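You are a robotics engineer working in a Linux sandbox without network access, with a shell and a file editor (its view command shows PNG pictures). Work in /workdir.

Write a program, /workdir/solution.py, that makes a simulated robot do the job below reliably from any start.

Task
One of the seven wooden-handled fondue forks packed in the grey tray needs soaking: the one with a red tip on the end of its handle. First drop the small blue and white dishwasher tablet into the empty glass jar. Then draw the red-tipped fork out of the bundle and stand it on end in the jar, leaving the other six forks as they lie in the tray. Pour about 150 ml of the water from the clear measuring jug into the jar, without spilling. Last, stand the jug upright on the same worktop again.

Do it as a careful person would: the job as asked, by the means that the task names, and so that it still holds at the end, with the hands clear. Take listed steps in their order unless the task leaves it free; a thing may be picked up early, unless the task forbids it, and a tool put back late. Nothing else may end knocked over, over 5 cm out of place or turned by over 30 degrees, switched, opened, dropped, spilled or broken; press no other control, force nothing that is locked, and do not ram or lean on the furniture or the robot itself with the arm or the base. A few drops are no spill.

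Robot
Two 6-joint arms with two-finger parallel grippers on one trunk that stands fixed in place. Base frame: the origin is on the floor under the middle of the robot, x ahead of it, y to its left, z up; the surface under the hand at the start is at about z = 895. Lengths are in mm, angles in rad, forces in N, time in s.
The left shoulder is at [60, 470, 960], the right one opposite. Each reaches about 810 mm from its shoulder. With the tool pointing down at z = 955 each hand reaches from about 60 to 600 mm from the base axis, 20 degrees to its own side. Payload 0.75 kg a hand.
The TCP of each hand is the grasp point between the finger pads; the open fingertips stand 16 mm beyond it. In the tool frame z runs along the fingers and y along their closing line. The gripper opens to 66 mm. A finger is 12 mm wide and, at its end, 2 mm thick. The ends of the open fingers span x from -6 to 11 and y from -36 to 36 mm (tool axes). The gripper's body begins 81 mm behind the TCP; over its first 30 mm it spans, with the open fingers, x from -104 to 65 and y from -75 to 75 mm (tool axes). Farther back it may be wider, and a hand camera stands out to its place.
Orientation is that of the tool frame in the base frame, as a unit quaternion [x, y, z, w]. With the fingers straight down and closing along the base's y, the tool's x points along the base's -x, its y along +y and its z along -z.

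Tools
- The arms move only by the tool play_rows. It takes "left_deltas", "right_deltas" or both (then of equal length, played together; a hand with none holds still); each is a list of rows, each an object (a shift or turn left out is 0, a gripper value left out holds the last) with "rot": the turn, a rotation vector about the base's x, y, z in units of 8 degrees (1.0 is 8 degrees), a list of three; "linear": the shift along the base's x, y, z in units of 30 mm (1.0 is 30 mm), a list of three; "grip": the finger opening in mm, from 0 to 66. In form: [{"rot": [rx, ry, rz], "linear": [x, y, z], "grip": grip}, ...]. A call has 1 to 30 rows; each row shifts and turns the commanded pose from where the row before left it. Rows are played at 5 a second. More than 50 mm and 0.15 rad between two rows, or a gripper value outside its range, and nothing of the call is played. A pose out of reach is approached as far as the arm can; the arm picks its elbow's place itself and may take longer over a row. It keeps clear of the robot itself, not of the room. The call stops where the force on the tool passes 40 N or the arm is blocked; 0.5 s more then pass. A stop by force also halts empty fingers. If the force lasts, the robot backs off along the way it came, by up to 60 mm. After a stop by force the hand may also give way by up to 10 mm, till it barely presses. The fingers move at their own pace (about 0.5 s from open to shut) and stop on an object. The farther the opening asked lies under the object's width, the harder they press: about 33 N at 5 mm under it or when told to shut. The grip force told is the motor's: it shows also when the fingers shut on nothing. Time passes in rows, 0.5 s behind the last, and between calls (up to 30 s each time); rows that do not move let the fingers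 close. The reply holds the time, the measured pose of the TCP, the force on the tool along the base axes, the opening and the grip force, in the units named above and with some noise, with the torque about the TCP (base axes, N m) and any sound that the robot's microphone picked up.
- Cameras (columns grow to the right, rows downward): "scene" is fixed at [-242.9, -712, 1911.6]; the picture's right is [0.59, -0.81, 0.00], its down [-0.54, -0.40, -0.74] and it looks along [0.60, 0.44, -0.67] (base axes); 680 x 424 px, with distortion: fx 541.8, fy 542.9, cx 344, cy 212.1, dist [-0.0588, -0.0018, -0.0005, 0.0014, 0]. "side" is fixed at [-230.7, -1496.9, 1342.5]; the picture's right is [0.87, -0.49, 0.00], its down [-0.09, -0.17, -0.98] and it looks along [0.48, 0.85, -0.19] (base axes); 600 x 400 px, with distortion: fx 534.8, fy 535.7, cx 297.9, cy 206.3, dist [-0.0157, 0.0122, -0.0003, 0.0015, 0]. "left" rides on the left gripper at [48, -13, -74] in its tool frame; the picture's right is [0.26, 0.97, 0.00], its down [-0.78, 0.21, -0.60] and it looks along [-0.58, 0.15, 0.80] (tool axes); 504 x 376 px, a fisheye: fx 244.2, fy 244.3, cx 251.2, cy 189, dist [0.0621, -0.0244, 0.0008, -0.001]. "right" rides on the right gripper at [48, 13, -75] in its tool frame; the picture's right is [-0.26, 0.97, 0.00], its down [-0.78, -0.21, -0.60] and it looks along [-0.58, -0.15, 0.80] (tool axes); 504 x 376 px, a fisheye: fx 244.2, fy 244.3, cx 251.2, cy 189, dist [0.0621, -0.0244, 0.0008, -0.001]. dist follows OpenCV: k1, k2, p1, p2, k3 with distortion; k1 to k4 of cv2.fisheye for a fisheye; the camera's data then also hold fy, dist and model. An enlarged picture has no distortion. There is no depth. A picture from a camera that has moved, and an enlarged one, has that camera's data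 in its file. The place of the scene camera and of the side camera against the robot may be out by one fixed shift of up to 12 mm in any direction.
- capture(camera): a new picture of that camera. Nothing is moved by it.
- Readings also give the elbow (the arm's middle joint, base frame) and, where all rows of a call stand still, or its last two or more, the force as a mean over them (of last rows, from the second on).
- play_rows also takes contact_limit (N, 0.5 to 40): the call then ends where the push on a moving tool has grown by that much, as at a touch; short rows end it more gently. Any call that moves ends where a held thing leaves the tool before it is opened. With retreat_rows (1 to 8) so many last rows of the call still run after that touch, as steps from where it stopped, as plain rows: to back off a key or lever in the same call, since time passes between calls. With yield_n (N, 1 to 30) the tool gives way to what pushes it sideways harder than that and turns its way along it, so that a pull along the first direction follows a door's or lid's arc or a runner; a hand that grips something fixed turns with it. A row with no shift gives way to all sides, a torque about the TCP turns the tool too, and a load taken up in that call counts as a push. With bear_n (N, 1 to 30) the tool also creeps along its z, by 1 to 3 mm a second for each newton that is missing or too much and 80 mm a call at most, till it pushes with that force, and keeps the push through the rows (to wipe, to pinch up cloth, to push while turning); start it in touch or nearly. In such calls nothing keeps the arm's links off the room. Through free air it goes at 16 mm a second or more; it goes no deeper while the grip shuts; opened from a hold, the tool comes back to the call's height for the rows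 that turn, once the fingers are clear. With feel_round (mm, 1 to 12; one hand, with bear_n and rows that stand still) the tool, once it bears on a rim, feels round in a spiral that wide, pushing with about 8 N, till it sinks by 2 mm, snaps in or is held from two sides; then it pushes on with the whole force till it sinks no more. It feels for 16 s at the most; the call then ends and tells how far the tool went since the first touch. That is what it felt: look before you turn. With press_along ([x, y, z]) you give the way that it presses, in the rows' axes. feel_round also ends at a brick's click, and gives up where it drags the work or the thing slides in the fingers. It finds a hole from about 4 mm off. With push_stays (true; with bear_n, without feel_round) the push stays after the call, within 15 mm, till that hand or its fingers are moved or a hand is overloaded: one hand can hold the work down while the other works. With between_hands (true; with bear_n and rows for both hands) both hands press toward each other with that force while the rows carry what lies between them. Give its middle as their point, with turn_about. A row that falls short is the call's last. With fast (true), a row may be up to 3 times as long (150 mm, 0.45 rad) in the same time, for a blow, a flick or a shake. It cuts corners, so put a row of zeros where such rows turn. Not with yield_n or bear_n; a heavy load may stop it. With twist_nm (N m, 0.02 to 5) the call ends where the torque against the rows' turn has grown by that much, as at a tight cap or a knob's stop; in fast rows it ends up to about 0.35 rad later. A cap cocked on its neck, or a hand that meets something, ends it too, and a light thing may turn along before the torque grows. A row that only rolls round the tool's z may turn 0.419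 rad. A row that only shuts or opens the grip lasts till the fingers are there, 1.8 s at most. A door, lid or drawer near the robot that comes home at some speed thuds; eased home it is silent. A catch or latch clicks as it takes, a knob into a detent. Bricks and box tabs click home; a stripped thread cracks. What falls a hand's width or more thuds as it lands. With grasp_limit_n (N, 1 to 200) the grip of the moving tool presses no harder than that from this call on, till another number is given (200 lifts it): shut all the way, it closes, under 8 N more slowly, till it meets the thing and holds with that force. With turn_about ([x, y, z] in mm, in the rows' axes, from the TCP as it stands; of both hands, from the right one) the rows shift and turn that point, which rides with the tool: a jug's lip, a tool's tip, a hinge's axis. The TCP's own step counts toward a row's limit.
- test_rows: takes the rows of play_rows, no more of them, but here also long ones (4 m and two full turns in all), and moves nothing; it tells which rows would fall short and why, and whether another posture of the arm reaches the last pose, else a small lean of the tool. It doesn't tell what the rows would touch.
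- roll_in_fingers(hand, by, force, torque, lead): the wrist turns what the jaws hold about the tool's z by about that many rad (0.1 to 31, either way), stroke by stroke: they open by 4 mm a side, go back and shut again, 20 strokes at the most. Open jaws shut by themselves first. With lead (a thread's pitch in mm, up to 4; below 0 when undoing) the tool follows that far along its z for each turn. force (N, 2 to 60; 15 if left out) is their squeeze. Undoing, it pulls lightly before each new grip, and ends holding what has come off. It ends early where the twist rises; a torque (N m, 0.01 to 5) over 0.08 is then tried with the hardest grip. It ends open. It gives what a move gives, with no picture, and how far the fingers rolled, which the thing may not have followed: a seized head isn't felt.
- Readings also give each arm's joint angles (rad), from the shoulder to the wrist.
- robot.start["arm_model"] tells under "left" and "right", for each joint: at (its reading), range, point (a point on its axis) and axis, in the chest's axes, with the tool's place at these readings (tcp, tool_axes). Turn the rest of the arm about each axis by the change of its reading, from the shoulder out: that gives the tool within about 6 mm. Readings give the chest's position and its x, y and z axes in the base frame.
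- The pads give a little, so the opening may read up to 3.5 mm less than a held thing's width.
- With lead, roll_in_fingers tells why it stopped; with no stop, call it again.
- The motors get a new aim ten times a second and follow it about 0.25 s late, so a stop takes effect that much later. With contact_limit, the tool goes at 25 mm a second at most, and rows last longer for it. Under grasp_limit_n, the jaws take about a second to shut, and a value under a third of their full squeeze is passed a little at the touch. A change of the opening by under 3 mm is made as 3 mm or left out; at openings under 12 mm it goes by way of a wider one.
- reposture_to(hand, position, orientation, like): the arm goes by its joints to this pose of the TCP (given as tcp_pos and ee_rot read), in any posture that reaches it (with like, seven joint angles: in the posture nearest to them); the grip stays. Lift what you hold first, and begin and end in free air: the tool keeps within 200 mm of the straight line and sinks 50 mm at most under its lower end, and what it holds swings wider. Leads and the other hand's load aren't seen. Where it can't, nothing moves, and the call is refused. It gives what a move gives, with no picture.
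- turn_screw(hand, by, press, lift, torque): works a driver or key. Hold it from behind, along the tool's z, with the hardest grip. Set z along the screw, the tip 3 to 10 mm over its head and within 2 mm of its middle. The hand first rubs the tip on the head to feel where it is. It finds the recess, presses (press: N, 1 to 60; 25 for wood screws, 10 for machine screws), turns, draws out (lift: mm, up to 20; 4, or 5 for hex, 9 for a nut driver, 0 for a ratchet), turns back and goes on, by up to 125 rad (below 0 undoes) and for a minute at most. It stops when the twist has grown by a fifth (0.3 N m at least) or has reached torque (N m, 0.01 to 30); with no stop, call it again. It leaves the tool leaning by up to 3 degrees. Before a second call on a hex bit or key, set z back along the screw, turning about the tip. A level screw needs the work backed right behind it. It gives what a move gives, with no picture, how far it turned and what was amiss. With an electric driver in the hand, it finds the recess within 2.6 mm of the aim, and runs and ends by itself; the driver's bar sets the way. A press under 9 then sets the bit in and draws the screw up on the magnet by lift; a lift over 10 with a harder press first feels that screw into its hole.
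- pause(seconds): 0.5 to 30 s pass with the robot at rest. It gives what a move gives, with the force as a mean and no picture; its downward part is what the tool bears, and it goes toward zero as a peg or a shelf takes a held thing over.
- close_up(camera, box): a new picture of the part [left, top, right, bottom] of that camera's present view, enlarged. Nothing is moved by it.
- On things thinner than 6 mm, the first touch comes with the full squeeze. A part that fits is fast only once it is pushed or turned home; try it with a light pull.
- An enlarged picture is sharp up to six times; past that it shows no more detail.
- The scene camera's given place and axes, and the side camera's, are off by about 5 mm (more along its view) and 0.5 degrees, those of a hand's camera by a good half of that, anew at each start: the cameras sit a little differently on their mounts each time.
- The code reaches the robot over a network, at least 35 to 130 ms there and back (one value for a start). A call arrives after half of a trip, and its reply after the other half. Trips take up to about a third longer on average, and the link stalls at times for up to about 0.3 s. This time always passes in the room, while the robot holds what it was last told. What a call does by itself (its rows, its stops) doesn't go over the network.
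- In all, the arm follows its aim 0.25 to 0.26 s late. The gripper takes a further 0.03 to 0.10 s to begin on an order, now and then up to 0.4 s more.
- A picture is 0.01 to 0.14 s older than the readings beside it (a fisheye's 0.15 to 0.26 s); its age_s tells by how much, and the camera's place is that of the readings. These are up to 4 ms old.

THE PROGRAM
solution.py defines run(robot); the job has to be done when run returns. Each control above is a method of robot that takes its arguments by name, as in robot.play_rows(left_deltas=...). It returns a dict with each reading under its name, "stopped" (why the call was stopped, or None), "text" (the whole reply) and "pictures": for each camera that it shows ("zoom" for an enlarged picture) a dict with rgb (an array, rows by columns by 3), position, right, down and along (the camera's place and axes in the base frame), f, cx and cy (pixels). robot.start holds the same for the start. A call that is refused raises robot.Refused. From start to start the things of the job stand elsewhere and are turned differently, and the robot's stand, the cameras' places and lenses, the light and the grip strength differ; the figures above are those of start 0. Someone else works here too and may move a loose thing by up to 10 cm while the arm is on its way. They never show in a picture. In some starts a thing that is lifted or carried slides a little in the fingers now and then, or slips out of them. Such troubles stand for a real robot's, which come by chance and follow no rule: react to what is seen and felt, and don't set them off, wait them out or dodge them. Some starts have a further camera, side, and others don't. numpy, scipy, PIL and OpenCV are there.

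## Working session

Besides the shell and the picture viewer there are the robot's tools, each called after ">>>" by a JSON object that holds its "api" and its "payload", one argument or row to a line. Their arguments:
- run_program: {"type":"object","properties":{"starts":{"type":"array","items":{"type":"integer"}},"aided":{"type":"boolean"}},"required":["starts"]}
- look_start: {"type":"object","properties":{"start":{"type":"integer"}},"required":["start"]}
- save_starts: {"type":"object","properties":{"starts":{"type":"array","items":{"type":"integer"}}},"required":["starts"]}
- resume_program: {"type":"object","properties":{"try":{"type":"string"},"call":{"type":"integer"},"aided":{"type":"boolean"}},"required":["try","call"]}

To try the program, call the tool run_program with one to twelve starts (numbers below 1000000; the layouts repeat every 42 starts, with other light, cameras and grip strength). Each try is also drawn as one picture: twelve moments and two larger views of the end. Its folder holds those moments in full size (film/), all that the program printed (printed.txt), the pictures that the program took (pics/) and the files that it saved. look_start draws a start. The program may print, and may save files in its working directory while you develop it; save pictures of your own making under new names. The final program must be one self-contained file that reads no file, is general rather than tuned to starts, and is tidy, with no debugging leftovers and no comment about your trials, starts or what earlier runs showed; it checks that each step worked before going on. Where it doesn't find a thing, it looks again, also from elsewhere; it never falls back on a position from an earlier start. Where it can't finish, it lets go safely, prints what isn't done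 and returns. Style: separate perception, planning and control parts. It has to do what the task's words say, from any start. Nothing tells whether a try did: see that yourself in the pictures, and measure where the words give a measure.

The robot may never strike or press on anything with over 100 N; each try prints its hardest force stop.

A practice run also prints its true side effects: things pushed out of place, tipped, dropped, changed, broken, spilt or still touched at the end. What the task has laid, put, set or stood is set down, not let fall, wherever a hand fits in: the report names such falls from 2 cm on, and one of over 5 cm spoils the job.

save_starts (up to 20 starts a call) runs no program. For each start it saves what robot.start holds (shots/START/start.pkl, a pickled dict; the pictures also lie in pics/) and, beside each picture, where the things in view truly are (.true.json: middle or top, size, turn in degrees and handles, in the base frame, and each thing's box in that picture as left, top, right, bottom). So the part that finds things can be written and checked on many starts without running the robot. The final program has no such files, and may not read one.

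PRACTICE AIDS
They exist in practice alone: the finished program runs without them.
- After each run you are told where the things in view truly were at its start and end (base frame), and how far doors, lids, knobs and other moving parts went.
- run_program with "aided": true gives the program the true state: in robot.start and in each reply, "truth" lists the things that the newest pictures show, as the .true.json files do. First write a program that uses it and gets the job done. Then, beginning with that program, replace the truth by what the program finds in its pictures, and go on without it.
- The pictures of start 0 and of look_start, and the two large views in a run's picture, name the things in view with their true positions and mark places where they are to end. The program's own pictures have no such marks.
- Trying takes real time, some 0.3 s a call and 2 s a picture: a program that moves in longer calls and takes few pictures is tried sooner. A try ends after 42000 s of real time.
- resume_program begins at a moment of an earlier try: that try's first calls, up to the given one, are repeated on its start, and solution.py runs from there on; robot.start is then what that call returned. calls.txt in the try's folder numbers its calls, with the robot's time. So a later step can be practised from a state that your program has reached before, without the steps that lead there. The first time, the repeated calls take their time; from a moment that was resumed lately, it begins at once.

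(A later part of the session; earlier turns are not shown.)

```bash
cd /workdir && cat parts/f_space.py parts/m_arm.py
```

```text
# ======================================================================================
# Planning: the free space, and ways through it
# ======================================================================================

LOW = 45.0  # nothing that lies on the front of the worktop stands higher
FINGER_BALLS = np.array([(3.5, 1, 11, 5.5), (4.5, 2.5, 1, 7.5), (5, 4, -11, 10), (6, 5.5, -26, 14), (8, 7, -44, 19)])
HAND_BALLS = np.array([(0, -58, -84, 23), (0, -20, -84, 26), (0, 20, -84, 26), (0, 58, -84, 23),
                       (-84, 0, -114, 30), (-45, 0, -125, 18), (0, 0, -118, 32), (0, 0, -162, 38)], float)


def balls(points, radius):
    points = np.asarray(points, float)
    return np.concatenate([points, np.broadcast_to(radius, points.shape[:-1])[..., None]], -1)


def placed(T, body):
    """A body at a pose, or at each of many poses."""
    return balls(np.einsum("...ij,nj->...ni", T[..., :3, :3], body[:, :3]) + T[..., None, :3, 3], body[:, 3])


def gaps(body, other):
    """The least distance between two bodies."""
    apart = np.linalg.norm(body[..., :, None, :3] - other[..., None, :, :3], axis=-1)
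    return (apart - body[..., :, None, 3] - other[..., None, :, 3]).min((-1, -2), initial=np.inf)


TABLET_BALLS = balls([(-7, 0, 7), (7, 0, 7)], 16)
FORK_BALLS = balls(np.outer(np.linspace(4, FORK_LENGTH - 4, 18), Z), 7)
HANDLE_BALLS = balls(JUG_HANDLE, 9)
JUG_BALLS = np.concatenate([balls(ring(r, z, np.arange(8) * np.pi / 4), 16) for r, z in
                            ((30, 14), (32, 52), (33, 90), (35, 127))] + [HANDLE_BALLS, balls([(51, 0, 135)], 8)])


class Figure:
    """An arm as balls, with its fingers at some opening (None leaves them out) and with what it holds."""

    def __init__(self, arm, opening, held=NO_BALLS):
        self.kinematics = arm.kinematics
        camera = balls([apply(arm.mount, [0, 0, -8])], 17)
        fingers = [] if opening is None else [(FINGER_BALLS + [0, opening / 2, 0, 0]) * [1, side, 1, 1] for side in (-1, 1)]
        self.hand = np.concatenate([HAND_BALLS, camera, *fingers, held])

    def at(self, q):
        """The links and the hand at joint angles (n, 6)."""
        elbow, wrist, T, _ = self.kinematics.chain(q)
        joints = np.stack([np.broadcast_to(self.kinematics.shoulder, elbow.shape), elbow, wrist], -2)
        shares = np.array([(1, 0, 0), (0.7, 0.3, 0), (0.35, 0.65, 0), (0, 1, 0), (0, 0.8, 0.2), (0, 0.6, 0.4),
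                           (0, 0.4, 0.6), (0, 0.2, 0.8), (0, 0, 1)])
        return balls(shares @ joints, np.array([75, 50, 50, 50, 38, 36, 40, 36, 38])), placed(T, self.hand)

    def whole(self, q):
        return np.concatenate(self.at(np.atleast_2d(q)), 1).reshape(-1, 4)


def ease(kinematics, q):
    """1 in a comfortable posture, down to 0 at a joint's end, a straight wrist or a stretched elbow."""
    bend = q[..., 2] + kinematics.fore_zero - kinematics.upper_zero
    measures = [(kinematics.slack(q) - 0.04) / 0.25, (q[..., 4] - 0.2) / 0.35, (bend - 0.4) / 0.5]
    return np.nan_to_num(np.minimum(np.min(measures, 0), 1), nan=-1.0)


class Room:
    """What stands still: the wall, the cupboards over the worktop, and whatever hides the worktop's back half."""

    CELL, TALL = 10, 260.0
    BACK_HALF, CUPBOARDS, WALL = 310, 230, 600  # from the worktop's front edge
    CUPBOARD_FOOT = 1375.0

    def __init__(self, front, covered):
        self.front, self.covered = front, covered
        back = map_cells(self.CELL)[..., 0] > front + self.BACK_HALF
        self.to_tall = ndimage.distance_transform_edt(~(covered & back)) * self.CELL - self.CELL
        self.to_covered = ndimage.distance_transform_edt(~covered) * self.CELL - self.CELL

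    def _lookup(self, layer, points):
        cells = (points[..., :2] - MAP_FROM + 0.5) / self.CELL - 0.5
        return ndimage.map_coordinates(layer, np.moveaxis(cells, -1, 0), order=1, mode="nearest")

    def bare_around(self, points):
        return self._lookup(self.to_covered, np.asarray(points, float))

    def covered_near(self, centre, radius):
        """What lies on the worktop round a place, as balls."""
        cells = map_cells(self.CELL)[::2, ::2][self.covered[::2, ::2]]
        return balls(on_top(cells[np.linalg.norm(cells - centre[:2], axis=1) < radius], 15), 17)

    def distance(self, points):
        x, z = points[..., 0] - self.front, points[..., 2]
        return np.min([beside_or_over(self._lookup(self.to_tall, points), z - TOP - self.TALL),
                       beside_or_over(self.CUPBOARDS - x, self.CUPBOARD_FOOT - z), self.WALL - x], 0)


def beside_or_over(beside, over):
    """The distance from a block, given how far a point lies beside it and over it."""
    return np.hypot(np.maximum(beside, 0), np.maximum(over, 0)) + np.minimum(np.maximum(beside, over), 0)


class Space:
    """Where a figure may go among the room, upright vessels (pose, radius, height) and other bodies."""

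    def __init__(self, figure, room, vessels=(), bodies=(), low=False):
        self.figure, self.room, self.vessels, self.low = figure, room, vessels, low
        self.bodies = np.concatenate([NO_BALLS, *bodies])

    def clearance(self, q):
        """How far the figure is from touching anything, at joint angles (n, 6); -1 in a bad posture."""
        result = np.full(len(q), -1.0)
        good = ease(self.figure.kinematics, q) > 0
        links, hand = self.figure.at(q[good])
        body = np.concatenate([links[:, 2:], hand], 1)
        points, height = body[..., :3], body[..., 2] - TOP
        distances = [self.room.distance(points)]
        if self.low:
            distances.append(beside_or_over(self.room.bare_around(points), height - LOW))
            distances.append(height + 20)
        else:
            distances.append(height - LOW)
        for T, radius, top in self.vessels:
            distances.append(beside_or_over(np.linalg.norm(points[..., :2] - T[:2, 3], axis=-1) - radius, height - top))
        result[good] = np.min([(np.min(distances, 0) - body[..., 3]).min(1), gaps(body, self.bodies),
                               gaps(hand, links[:, :7]) + 20], 0)
        return result

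    def route(self, start, goal, low, high, scale, joints=lambda states: states):
        """A short way between two states by way of others between low and high, as joint angles; or None.

        scale turns a state's numbers into something like mm; joints gives the joint angles of states.
        """
        chance = np.random.default_rng(0)
        nearby = np.linspace(start, goal, 200) + chance.normal(size=(200, len(start))) * 110 / scale
        states = np.vstack([start, goal, np.clip(nearby, low, high), chance.uniform(low, high, (500, len(start)))])
        room = self.clearance(joints(states))

        def leg(a, b):
            count = int(np.abs((states[b] - states[a]) * scale).max() / 12) + 2
            return joints(np.linspace(states[a], states[b], count))

        for margin in (35, 22, 12):
            nodes = np.r_[0, 1, 2 + np.flatnonzero(room[2:] > margin + 5)[:160]]
            lengths = np.linalg.norm((states[nodes, None] - states[nodes]) * scale, axis=-1) + 60
            passed = {}
            for _ in range(250):
                before = csgraph.dijkstra(lengths, indices=0, return_predecessors=True)[1]
                if before[1] < 0:
                    break
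                way = [1]
                while way[0]:
                    way.insert(0, before[way[0]])
                for a, b in zip(way, way[1:]):
                    if (a, b) not in passed:
                        q = leg(nodes[a], nodes[b])
                        ahead = np.linalg.norm((states[nodes[a]] - states[nodes[b]]) * scale) * np.linspace(0, 1, len(q))
                        need = np.minimum(room[nodes[a]] - 2 + 0.1 * ahead, room[nodes[b]] - 2 + 0.1 * ahead[::-1])
                        if np.any(self.clearance(q) < np.minimum(need, margin)) or np.abs(np.diff(q, axis=0)).max() > 0.25:
                            lengths[a, b] = lengths[b, a] = np.inf
                            break
                        passed[a, b] = q
                else:
                    return np.concatenate([passed[a, b] for a, b in zip(way, way[1:])])
        return None

    def joint_route(self, start, goal):
        kinematics = self.figure.kinematics
        low, high = np.minimum(start, goal) - 0.6, np.maximum(start, goal) + 0.6
        low, high = np.maximum(low, kinematics.low), np.minimum(high, kinematics.high)
        return self.route(start, goal, low, high, np.array([450, 450, 350, 170, 200, 110]))


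# ======================================================================================
# Control: one arm
# ======================================================================================


class Trouble(Exception):
    """A step that did not work."""


class Arm:
    """Moves one arm along true joint angles, making up for its offsets and its joints' friction."""

    TURN_AS_MM = 150.0
    EMPTY = 2.5  # fingers that have shut farther than this hold nothing

    def __init__(self, robot, side):
        self.robot, self.side = robot, side
        start = robot.start
        self.nominal = Kinematics(start["arm_model"][side], np.array(start["chest position"], float))
        self.kinematics = copy.copy(self.nominal)
        self.holding = self.burdened = False  # whether the hand holds a thing, and a heavy one
        self.note(start)
        self.command = self.read.copy()
        self.mount = inverse(self.read) @ Camera(start["pictures"][side]).T
        self.offsets = np.zeros(6)  # true joint angles less their readings
        self.way = np.zeros(6)  # the direction in which each joint last moved

    def note(self, reply):
        side = self.side
        self.read = pose(Rotation.from_quat(reply[side + "_ee_rot"]).as_matrix(), reply[side + "_tcp_pos"])
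        q = self.kinematics.from_reading(reply[side + "_joint angles"])
        self.q_read = q + self.joint_step(q, difference(self.read, self.nominal.forward(q)))
        self.opening = reply[side + "_grip_width"]
        self.force = np.array(reply.get(side + "_mean force", reply[side + "_force"]), float)  #DBG
        if reply.get("stopped"):
            self.command, self.way = self.read.copy(), np.zeros(6)
            raise Trouble(f"the {side} arm was stopped: {reply['stopped']}")
        if self.holding and self.opening < self.EMPTY:
            raise Trouble(f"the {side} hand has lost what it held")

    def adopt(self, calibration):
        self.offsets, shift, self.mount = calibration.parts()
        self.kinematics.shoulder = self.nominal.shoulder + shift

    @property
    def q(self):
        return self.q_read + self.offsets

    @property
    def pose(self):
        return self.kinematics.forward(self.q)

    def joint_step(self, q, six):
        elbow, wrist, T, axes = self.kinematics.chain(q)
        pivots = np.array([self.kinematics.shoulder] * 2 + [elbow] + [wrist] * 3)
        J = np.r_[np.cross(axes, T[:3, 3] - pivots).T, self.TURN_AS_MM * axes.T]
        return np.linalg.solve(J.T @ J + 15.0 ** 2 * np.eye(6), J.T @ np.r_[six[:3], self.TURN_AS_MM * six[3:]])

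    def slop(self, q):
        """How far each joint's command turns back before the joint follows; that grows with what the joint bears."""
        reach = np.linalg.norm((self.kinematics.chain(q)[1] - self.kinematics.shoulder)[:2])
        bare = np.array([0.25, np.clip(reach / 200, 1.1, 2.3), 0.8, 0.2, 0.4, 0.25])
        return (bare + self.burdened * np.array([0.05, 0.5, 0.15, 0.15, 0.05, 0.1])) * DEG

    @property
    def lead(self):
        """How far each joint's command is ahead of its reading."""
        return self.joint_step(self.q_read, difference(self.command, self.read))

    def _row(self, q_command):
        step = difference(self.nominal.forward(q_command), self.command)
        step /= max(np.linalg.norm(step[:3]) / 49, np.linalg.norm(step[3:]) / 0.148, 1)
        self.command = nudged(self.command, step)
        return {"linear": (step[:3] / 30).tolist(), "rot": (step[3:] / (8 * DEG)).tolist()}

    def _play(self, rows, **options):
        self.note(self.robot.play_rows(**{self.side + "_deltas": rows}, **options))

    def _timed(self, path, speed, turn_speed):
        """The path as runs of at most 28 rows, each of which starts and ends gently."""
        path = np.concatenate([np.linspace(a, b, int(np.abs(b - a).max() / 0.02) + 2)[:-1]
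                               for a, b in zip(path, path[1:])] + [path[-1:]])
        T = self.kinematics.forward(path)
        shift = np.linalg.norm(np.diff(T[:, :3, 3], axis=0), axis=1)
        turn = np.linalg.norm(np.diff(T[:, :3, :3], axis=0), axis=(1, 2)) / np.sqrt(2)
        turn = np.maximum(turn, 0.7 * np.abs(np.diff(path, axis=0)).max(1))
        clock = np.r_[0, np.cumsum(5 * np.maximum(shift / speed, turn / turn_speed) + 1e-9)]
        count = int(np.ceil(clock[-1] / 24))
        runs = []
        for begin, end in zip(np.linspace(0, clock[-1], count + 1), np.linspace(0, clock[-1], count + 1)[1:]):
            rows = int(np.ceil(end - begin)) + (3 if end - begin > 1 else 0)
            pace = np.minimum(np.minimum(np.arange(rows) + 1, rows - np.arange(rows)), 4)
            ticks = begin + (end - begin) * np.cumsum(pace) / pace.sum()
            runs.append(np.column_stack([np.interp(ticks, clock, joint) for joint in path.T]))
        return runs

    def follow(self, path, speed=180.0, turn_speed=0.55, grip=None, rest=1, play=1.0):
        """Go through true joint angles from where the arm stands; play is the share of the slop that is made up for."""
        for run in self._timed(np.vstack([self.q, path]), speed, turn_speed):
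            lead, turning_point, rows = self.lead, self.q, []
            for q in run:
                change = q - turning_point
                moved = np.abs(change) > 0.06 * DEG
                way = np.where(moved, np.sign(change), self.way)
                lead = lead + (way - self.way) * self.slop(q) * play / 2
                self.way, turning_point = way, np.where(moved, q, turning_point)
                rows.append(self._row(q - self.offsets + lead))
            if grip is not None:
                rows[0]["grip"], grip = float(grip), None
            self._play(rows + [{}] * rest)

    def joints_along(self, poses):
        """Joint angles for poses that follow one another, in the posture that the arm has."""
        path = self.kinematics.track(np.array(poses), self.q)
        if self.kinematics.slack(path).min() < 0:
            raise Trouble(f"the {self.side} arm cannot reach that far")
        return path

    def straight(self, T, speed=60.0, play=1.0):
        step = difference(T, self.pose)
        count = int(max(np.linalg.norm(step[:3]) / 10, np.linalg.norm(step[3:]) / 0.05)) + 1
        self.follow(self.joints_along([between(self.pose, T, t) for t in np.linspace(0, 1, count + 1)[1:]]), speed, 0.4, play=play)

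    def settle(self, T, within=1.5, tries=6):
        """Creep up on a pose; within is in mm, for all directions or along each axis of the tool."""
        for _ in range(tries):
            error = difference(T, self.pose)
            if np.linalg.norm(error[:3] @ T[:3, :3] / within) < 1 and np.linalg.norm(error[3:]) < np.max(within) * 0.6 * DEG:
                return True
            self.straight(T, play=0.7)
        return False

    def creep(self, T, way, step=6.0, aside=1.5):
        """Go to a pose along a direction in short steps, keeping to the line; tells how far short it was held up."""
        lost = 0.0
        for _ in range(int(apart(T, self.pose) / step) + 10):
            error = T[:3, 3] - self.pose[:3, 3]
            left = error @ way
            off = np.linalg.norm(error - left * way)
            if lost == 0:
                idle = self.lead - self.way * self.slop(self.q) / 2
            if (left < 1 and off < aside) or lost > 11:
                break
            advance = min(left, step if off < aside else step / 3)
            self.straight(shifted(T, (advance - left) * way), speed=40, play=0.8)
            gained = left - (T[:3, 3] - self.pose[:3, 3]) @ way
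            lost = lost + advance - gained if gained < 0.5 * advance else 0.0
        if lost > 4:  # take the push back
            self.way = np.zeros(6)
            self._play([self._row(self.q_read + idle), {}])
        return (T[:3, 3] - self.pose[:3, 3]) @ way

    def grip(self, opening, force=200.0):
        self._play([{"grip": float(opening)}, {}], grasp_limit_n=float(force))
        return self.opening

    def wait(self, seconds):
        self.note(self.robot.pause(seconds=seconds))
```

```bash
cd /workdir && cat parts/g_plans.py parts/h_posts.py
```

```text
# ======================================================================================
# Planning: which hand takes each thing, how, and how it brings it to the jar
# ======================================================================================

PAD = np.array([3.5, 0.0, 9.0])  # the middle of the fingertips' pads, in the tool frame
FORK_HOLD = 45.0  # from the red tip
FORK_OPENING, HANDLE_OPENING, RIM_OPENING = 16.0, 30.0, 30.0
JUG_LIP = np.array([48.0, 0.0, JUG_HEIGHT])
CARRY_HEIGHT = 85.0
# The jug's tilt in degrees, and how far its lip is then short of the jar's middle and over the jar's rim
POURING_ARC = np.array([(0, 75, 95), (20, 55, 85), (40, 28, 58), (52, 14, 36), (62, 10, 27), (82, 10, 17), (100, 10, 17)], float)


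class Scene:
    """Where the things of the job are thought to be; a thing in a hand or in the jar is None."""

    def __init__(self, arms, front, covered, tablet, fork, jar, jug):
        self.arms, self.tablet, self.fork, self.jar, self.jug = arms, tablet, fork, jar, jug
        self.tablet_in_jar = self.fork_in_jar = None
        cells = map_cells(Room.CELL)
        for T, x, radius in ((jar, 0, 65), (jug, 0, 72), (jug, -75, 35), (tablet, 0, 30)):
            if T is not None:
                covered = covered & (np.linalg.norm(cells - apply(T, x * X)[:2], axis=-1) > radius)
        self.room = Room(front, covered & (cells[..., 0] > front))

    def other(self, arm):
        return next(other for other in self.arms if other is not arm)

    def space(self, arm, opening, held=NO_BALLS, without=(), low=False):
        """The free space of an arm, leaving out the things named in without."""
        vessels, bodies = [], []
        if "other arm" not in without:
            bodies.append(Figure(self.other(arm), 66).whole(self.other(arm).q))
        if "jar" not in without:
            vessels.append((self.jar, 44, JAR_HEIGHT))
        if "fork" not in without and self.fork_in_jar is not None:
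            bodies.append(placed(self.jar @ self.fork_in_jar, FORK_BALLS))
        if "jug" not in without:
            vessels.append((self.jug, 48, JUG_HEIGHT))
            bodies.append(placed(self.jug, JUG_BALLS[-len(HANDLE_BALLS) - 1:]))
        return Space(Figure(arm, opening, held), self.room, vessels, bodies, low)


def merit(space, poses, least=6.0, enough=30.0):
    """For candidates (..., k, 4, 4) of k poses in a row: 0 to 2 for room and ease; minus infinity if impossible."""
    q = space.figure.kinematics.solve(poses)
    easy = ease(space.figure.kinematics, q).min(-1)
    good = (easy > 0.08) & (np.abs(np.diff(q, axis=-2)).max((-1, -2), initial=0) < 0.9)
    clear = np.full(easy.shape, -1.0)
    clear[good] = space.clearance(q[good].reshape(-1, 6)).reshape(-1, q.shape[-2]).min(-1)
    return np.where(clear > least, easy + np.minimum(clear, enough) / enough, -np.inf)


def best(choices):
    """The choice with the highest merit, which each holds first, without that; None if all are impossible."""
    choices = [choice for choice in choices if np.isfinite(choice[0])]
    return max(choices, key=lambda choice: choice[0])[1:] if choices else None


def pinch(R, point):
    """The tool's pose with its pads on a point."""
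    return pose(R, np.asarray(point, float) - R @ PAD)


def backed(T, distance):
    return shifted(T, -distance * T[:3, 2])


def tablet_grasps():
    """(tool in the tablet's frame, width between the fingers, handicap)."""
    for quarter in range(4):
        for lean in np.array([0, 15, -15, 30, -30, 45, 55]) * DEG:
            height = 3 + 7 * np.cos(lean) + 5 * abs(np.sin(lean))
            yield pinch(tool_facing(quarter * np.pi / 2, lean), height * Z), TABLET_SIZE[1 - quarter % 2], 0.4 * (quarter % 2) + 0.4 * abs(lean)


def plan_tablet(scene):
    """The arm, its grasp and the tablet's width in it."""
    choices = []
    for arm in scene.arms:
        if plan_drop(scene, arm) is not None:
            for grasp, width, handicap in tablet_grasps():
                G = scene.tablet @ grasp
                space = scene.space(arm, width + 16, without=["other arm"], low=True)
                score = merit(space, np.array([G, backed(G, 60), shifted(G, 90 * Z)]), 2, 15)
                choices.append((score - handicap, arm, grasp, width))
    return best(choices)


def drop_poses(jar, R):
    """Over the jar's mouth, and in it; leaning fingers reach past the middle, so that they stay off the rim."""
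    return np.array([pinch(R, apply(jar, (JAR_HEIGHT + up) * Z) + R[:, 2] * [8, 8, 0]) for up in (55, -3)])


def plan_drop(scene, arm):
    """How the tool is turned over the jar."""
    leans, yaws = grid([0, -180], [50, 180], 15).T * DEG
    turns = [tool_facing(yaw, lean) for yaw, lean in zip(yaws, leans)]
    poses = np.array([drop_poses(scene.jar, R) for R in turns])
    scores = merit(scene.space(arm, None, without=["other arm"]), poses) - 0.6 * leans
    scores -= 0.1 * np.abs(np.nan_to_num(arm.kinematics.solve(poses[:, 0])[:, 5]))
    return turns[np.argmax(scores)] if np.isfinite(scores.max()) else None


def fork_grasp(angle):
    """The tool in the fork's frame, its fingers at an angle to the fork and the red tip in its camera's view."""
    return pinch(tool_axes(np.cos(angle) * Z - np.sin(angle) * Y, -X), FORK_HOLD * Z + 1.5 * Y)


def fork_poses(fork, grasp):
    """The tool where it looks at the fork, just over the grasp, and in the grasp."""
    G = fork @ grasp
    return np.array([shifted(G, 55 * Z - 35 * fork[:3, 2]), shifted(G, 20 * Z), G])


def standing_poses(jar, foot, lean, tilt_in):
    """The fork on its way into the jar, till its prongs are on the place foot and it leans by lean (vectors)."""
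    poses = []
    for share, height in ((0, JAR_HEIGHT + 22), (0, JAR_HEIGHT - 15), (0.4, 60), (1, foot[2])):
        R = rotation(np.cross(Z, share * lean + (1 - share) * tilt_in * min(height / 110, 1))) @ np.diag([1, -1, -1])
        poses.append(pose(R, jar[:3, 3] + [*share * foot[:2], height] - FORK_LENGTH * R[:, 2]))
    return np.array(poses)


def footholds(direction, tablet=None):
    """(handicap, place on the jar's floor) for the prongs, off the tablet and so that the fork leans in a direction."""
    holds = []
    for aside in np.array([0, 25, -25, 50, -50, 80, -80]) * DEG:
        for radius in (12, 18, 24, 30):
            foot = (JAR_FLOOR + 3) * Z - radius * heading(direction + aside)
            gap = 6 if radius > 20 else 0
            if tablet is not None:
                gap = min(np.linalg.norm((foot - tablet)[:2]) - TABLET_SIZE[0] / 2 - 6, 6)
            holds.append((0.4 * aside ** 2 + radius / 60 + 0.1 * (6 - max(gap, -2)), foot + (gap < 2) * TABLET_SIZE[2] * Z))
    return [min(holds[k:k + 4], key=lambda hold: hold[0]) for k in range(0, len(holds), 4)]


def plan_standing(scene, arm, grasp, holds):
    """The merit and the tool's poses that stand the fork, held with grasp, on one of the footholds in the jar."""
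    toward_arm = unit((arm.kinematics.shoulder - scene.jar[:3, 3]) * [1, 1, 0])
    poses, handicaps = [], []
    for handicap, foot in holds:
        lean = -unit([*foot[:2], 0]) * np.arctan2(np.hypot(*foot[:2]) + JAR_MOUTH - 9, JAR_HEIGHT - foot[2])
        for tilt in np.array([0, 12, 24]) * DEG:
            forks = standing_poses(scene.jar, foot, lean, tilt * toward_arm)
            for roll in np.arange(0, 360, 15) * DEG:
                tools = forks @ pose(rotation(roll * Z)) @ grasp
                poses.append([*tools, backed(tools[-1], 45)])
                handicaps.append(handicap + tilt)
    scores = merit(scene.space(arm, FORK_OPENING, without=["other arm", "fork"]), np.array(poses)) - handicaps
    return scores.max(), poses[np.argmax(scores)]


def plan_fork(scene, holds):
    """The arm and its grasp."""
    choices = []
    for arm in scene.arms:
        for angle, handicap in ((45, 3.0), (55, 1.5), (65, 0.3), (75, 0.0), (85, 0.0), (95, 0.1)):  # steep fingers fit best
            grasp = fork_grasp(angle * DEG)
            poses = fork_poses(scene.fork, grasp)
            score = min(merit(scene.space(arm, None, without=["other arm"], low=True), poses, 0, 15),
                        merit(scene.space(arm, FORK_OPENING, without=["other arm"]), shifted(poses[-1], 110 * Z)[None]))
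            if np.isfinite(score):
                choices.append((score + plan_standing(scene, arm, grasp, holds)[0] - handicap, arm, grasp))
    return best(choices)


def handle_grasp(bearing, pitch):
    """The tool in the jug's frame, with the straight part of the handle well between the fingers."""
    R = tool_facing(bearing, np.pi / 2 - pitch)
    return shifted(pinch(R, [-87, 0, 78]), 16 * R[:, 2])


def handle_grasps():
    """Taken from the side, the handle cannot swivel between the fingers."""
    return np.array([handle_grasp(side * bearing * DEG, pitch * DEG)
                     for side in (-1, 1) for bearing in (80, 90, 100) for pitch in (20, 30, 40)])


def withdrawn(T, distance):
    """The tool on its way out of a grasp of the jug; flat fingers first leave the handle's loop on a level."""
    along, T = T[..., :3, 2], T.copy()
    first = np.where(along[..., 2:] > -0.72, unit(along * [1, 1, 0]), along)
    T[..., :3, 3] -= min(distance, 30) * first + max(distance - 30, 0) * along
    return T


def rim_grasps():
    """The tool in the jug's frame, one finger inside the wall and one outside, clear of spout and handle."""
    grasps = []
    for place in np.array([40, 65, 90, 115, 140, -40, -65, -90, -115, -140]) * DEG:
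        for side in (-1, 1):
            for lean in np.array([20, 40]) * DEG:
                R = tool_facing(place + side * np.pi / 2, lean)
                grasps.append(shifted(pinch(R, 46 * heading(place) + (JUG_HEIGHT - 10) * Z), 14 * R[:, 2]))
    return np.array(grasps)


def sagged(grasp):
    """A grasp of the jug once its weight has turned it in the pads."""
    return turned(grasp, -5 * DEG * unit(np.cross(grasp[:3, 3], Z)), grasp[:3, 3])


def pouring_pose(jar, direction, tilt):
    """The jug with its lip over the jar, its spout pointing in a direction, at a tilt."""
    short, over = [np.interp(tilt / DEG, POURING_ARC[:, 0], POURING_ARC[:, k]) for k in (1, 2)]
    R = rotation(direction * Z) @ rotation(tilt * Y)
    return pose(R, jar[:3, 3] + (JAR_HEIGHT + over) * Z - short * heading(direction) - R @ JUG_LIP)


POUR_DIRECTIONS = np.arange(0, 360, 15) * DEG


def pouring_merits(scene, arm, grasp):
    """The merit of pouring in each of the directions with the jug held in a grasp."""
    tilts = np.array([0, 20, 40, 55, 70, 80, 90]) * DEG
    poses = np.array([[pouring_pose(scene.jar, direction, tilt) for tilt in tilts] for direction in POUR_DIRECTIONS]) @ grasp
    held = placed(inverse(grasp), JUG_BALLS)
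    return np.minimum(merit(scene.space(arm, 10, held, without=["other arm", "jug", "jar"]), poses, 10),
                      merit(scene.space(arm, 10, without=["other arm", "jug"]), poses, 15))


def taking_merits(scene, arm, jugs, grasps, opening, least=4.0):
    """The merit of each grasp of the jug at each of some poses, from the approach to the lift."""
    G = jugs[:, None] @ grasps
    poses = np.stack([withdrawn(G, 65), withdrawn(G, 30), G, pose(p=CARRY_HEIGHT * Z) @ G], 2)
    return merit(scene.space(arm, opening, without=["other arm", "jug"], low=True), poses, least, 20)


def free_places(scene, near, within):
    """Places on the bare worktop, well off its edge, where the jug can stand and be turned."""
    places = near + grid([-within] * 2, [within + 1] * 2, 30)
    tall = scene.room.distance(on_top(places, 70))
    return places[(scene.room.bare_around(places) > 60) & (tall > 85) & (places[:, 0] > scene.room.front + 90)
                  & (np.linalg.norm(places - scene.jar[:2, 3], axis=1) > 135)]


def carrying_route(scene, arm, grasp, start, goal):
    """Joint angles that carry the jug, upright, from one pose to another; or None."""
    space = scene.space(arm, 10, placed(inverse(grasp), JUG_BALLS), without=["jug"])

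    def joints(states):
        T = np.tile(np.eye(4), (len(states), 1, 1))
        T[:, :3, :3], T[:, :3, 3] = Kinematics.about(2, states[:, 3]), states[:, :3]
        return arm.kinematics.solve(T @ grasp)

    turn = wrap(yaw_of(goal) - yaw_of(start))
    for way in (turn, turn - 2 * np.pi * np.sign(turn)):
        a, b = np.r_[start[:3, 3], yaw_of(start)], np.r_[goal[:3, 3], yaw_of(start) + way]
        low, high = np.minimum(a, b) - [220, 120, 0, 0.8], np.maximum(a, b) + [60, 120, 150, 0.8]
        path = space.route(a, b, low, high, np.array([1, 1, 1, 130]), joints)
        if path is not None:
            return path
    return None


def find_pourers(scene):
    """(merit for each direction, arm, grasp) of all handle grasps with which the jar can be filled."""
    pourers = [(pouring_merits(scene, arm, grasp) - 0.5 * abs(grasp[0, 2]), arm, grasp) for arm in scene.arms for grasp in handle_grasps()]
    return [pourer for pourer in pourers if pourer[0].max() > 0.8]


def plan_pour(scene, pourers, least):
    """The arm, its grasp of the jug as it stands, and the direction to pour in; None if nothing has the least merit."""
    choices = []
    for pouring, arm, grasp in pourers:
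        taking = taking_merits(scene, arm, scene.jug[None], grasp[None], HANDLE_OPENING)[0, 0]
        if taking > least:
            choices.append((taking + 2 * pouring.max(), arm, grasp, POUR_DIRECTIONS[np.argmax(pouring)]))
    for _, arm, grasp, direction in sorted(choices, key=lambda choice: -choice[0])[:6]:
        if carrying_route(scene, arm, grasp, shifted(scene.jug, CARRY_HEIGHT * Z), pouring_pose(scene.jar, direction, 0)) is not None:
            return arm, grasp, direction
    return None


def plan_restaging(scene, pourers):
    """The arm, its grasp and its opening, and a new pose of the jug in which its handle is easier to take."""
    here = scene.jug[:2, 3]
    jugs = np.array([standing(*place, yaw) for place in free_places(scene, here, 210) for yaw in np.arange(0, 360, 20) * DEG])
    if not len(jugs):
        return None
    top = sorted(pourers, key=lambda pourer: -pourer[0].max())[:10]
    worth = np.max([taking_merits(scene, arm, jugs, grasp[None], HANDLE_OPENING)[:, 0] + 2 * pouring.max()
                    for pouring, arm, grasp in top], 0)
    nearer = -np.linalg.norm(jugs[:, :2, 3] - top[0][1].kinematics.shoulder[:2], axis=1) / 200
    turn = np.abs(wrap(np.arctan2(jugs[:, 1, 0], jugs[:, 0, 0]) - yaw_of(scene.jug)))
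    worth = np.where(np.isfinite(worth), worth - np.linalg.norm(jugs[:, :2, 3] - here, axis=1) / 600 - 0.1 * turn, nearer)
    choices = []
    for arm in scene.arms:
        for grasps, opening, bonus in ((handle_grasps(), HANDLE_OPENING, 0.3), (rim_grasps(), RIM_OPENING, 0.0)):
            taking = taking_merits(scene, arm, scene.jug[None], grasps, opening)[0]
            for k in np.argsort(-taking)[:min(np.isfinite(taking).sum(), 10)]:
                scores = worth + bonus + np.minimum(taking_merits(scene, arm, jugs, grasps[k][None], opening)[:, 0], taking[k])
                choices += [(scores[j], arm, grasps[k], opening, jugs[j]) for j in np.argsort(-scores)[:2] if np.isfinite(scores[j])]
    for _, arm, grasp, opening, jug in sorted(choices, key=lambda choice: -choice[0])[:10]:
        if carrying_route(scene, arm, grasp, *[shifted(T, CARRY_HEIGHT * Z) for T in (scene.jug, jug)]) is not None:
            return arm, grasp, opening, jug
    return None


def plan_setting_down(scene, arm, grasp, opening, place):
    """The pose at which the held jug is set down: the place meant for it, or else one near that; or None."""
    free = scene.room.bare_around(place[None, :2, 3])[0] > 40 and apart(place, scene.jar) > 110
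    spots = [place[:2, 3]] * int(free) + list(free_places(scene, place[:2, 3], 210))
    jugs = np.array([standing(*xy, yaw_of(place) + turn) for xy in spots for turn in np.arange(0, 360, 20) * DEG]).reshape(-1, 4, 4)
    changes = np.array([apart(jug, place) / 80 + 0.15 * abs(wrap(yaw_of(jug) - yaw_of(place))) for jug in jugs])
    scores = taking_merits(scene, arm, jugs, grasp[None], opening, 0)[:, 0] - changes + 3 * (changes < 1e-6)
    for k in np.argsort(-scores)[:min(np.isfinite(scores).sum(), 20)]:
        if carrying_route(scene, arm, grasp, arm.pose @ inverse(grasp), shifted(jugs[k], CARRY_HEIGHT * Z)) is not None:
            return jugs[k]
    return None


def foreseen_direction(scene):
    """The direction in which the water will be poured."""
    pourers = find_pourers(scene)
    plan = plan_pour(scene, pourers, 1.0)
    if plan is None:
        restaged = copy.copy(scene)
        restaged.jug = (plan_restaging(scene, pourers) or [scene.jug])[-1]
        plan = plan_pour(restaged, pourers, 0.0)
    return plan[2] if plan else 0.0


# ======================================================================================
# Planning: from where the free hand watches the other one at the jar
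# ======================================================================================


def eye_poses(centre):
    """Poses of a camera that looks at a place, and a handicap for each."""
    bearing, elevation, distance, roll, nod = [axis.ravel() for axis in np.meshgrid(
        np.arange(0, 360, 15) * DEG, np.array([18, 28, 38, 50]) * DEG, [240, 310, 390, 480, 600],
        np.array([0, 40, -40, 180, 140, -140]) * DEG, np.array([0, 15, 28]) * DEG)]
    about = Kinematics.about
    facing = about(2, bearing) @ about(1, -elevation) @ np.column_stack([Y, -Z, -X])
    T = np.tile(np.eye(4), (len(bearing), 1, 1))
    T[:, :3, :3], T[:, :3, 3] = facing @ about(2, roll) @ about(0, -nod), centre - distance[:, None] * facing[..., 2]
    return T, np.abs(distance - 280) / 300 + np.abs(elevation - 30 * DEG) * 1.5


def past_the_fingers(mount, rays):
    """Which rays from a hand's camera, in the tool's axes, lie in its picture and miss its open fingers."""
    x, y, z = np.moveaxis(rays, -1, 0)
    right, down, along = np.moveaxis(rays @ mount[:3, :3], -1, 0)
    framed = (np.abs(np.arctan2(down, along)) < 0.68) & (np.abs(np.arctan2(right, along)) < 0.9)
    return framed & ((x > -0.42 * z) | (np.abs(mount[1, 3] - 59 * y / np.minimum(x, -1e-3)) < 29))


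def plan_post(scene, worker, poses, held, sights, across=None):
    """Joint angles at which the other hand sees the jar and further sights, clear of the worker at all its poses.

    With across, a direction, it rather looks at right angles to that. None if there is no such place.
    """
    arm, centre = scene.other(worker), apply(scene.jar, 80 * Z)
    path = np.vstack([worker.q, worker.joints_along(poses)])
    eyes, handicaps = eye_poses(centre)
    tools = eyes @ inverse(arm.mount)
    q = arm.kinematics.solve(tools)
    points = np.concatenate([apply(scene.jar, ring(40, z, np.arange(6) * np.pi / 3)) for z in (5, 40, JAR_HEIGHT)] + [sights])
    in_view = past_the_fingers(arm.mount, unit(points - eyes[:, None, :3, 3]) @ tools[:, :3, :3])
    scores = np.where(ease(arm.kinematics, q) > 0.1, 0.5 * ease(arm.kinematics, q) + 4 * in_view.mean(1) - handicaps, -np.inf)
    if across is not None:
        scores -= np.abs(unit(eyes[:, :3, 3] - centre) @ heading(across))
    space = scene.space(arm, 66, without=["other arm"] + ["jug"] * (across is not None))
    space.bodies = np.concatenate([space.bodies, Figure(worker, 44, held).whole(path)])
    clutter = scene.room.covered_near(centre, 200)
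    standing_jug = placed(scene.jug, JUG_BALLS) if across is None else NO_BALLS
    screens = np.concatenate([Figure(worker, worker.opening).whole(path[[0, -1]]), clutter, standing_jug])
    choices = []
    for batch in np.array_split(np.argsort(-scores)[:np.isfinite(scores).sum()], 20):
        for k, clear in zip(batch, space.clearance(q[batch])):
            if clear > 35:
                hidden = in_view[k] & ~unhidden(eyes[k, :3, 3], points, screens)
                choices.append((scores[k] - 4 * hidden.mean() + min(clear, 70) / 140, q[k]))
        if len(choices) > 250:
            break
    return (best(choices) or [None])[0]
```

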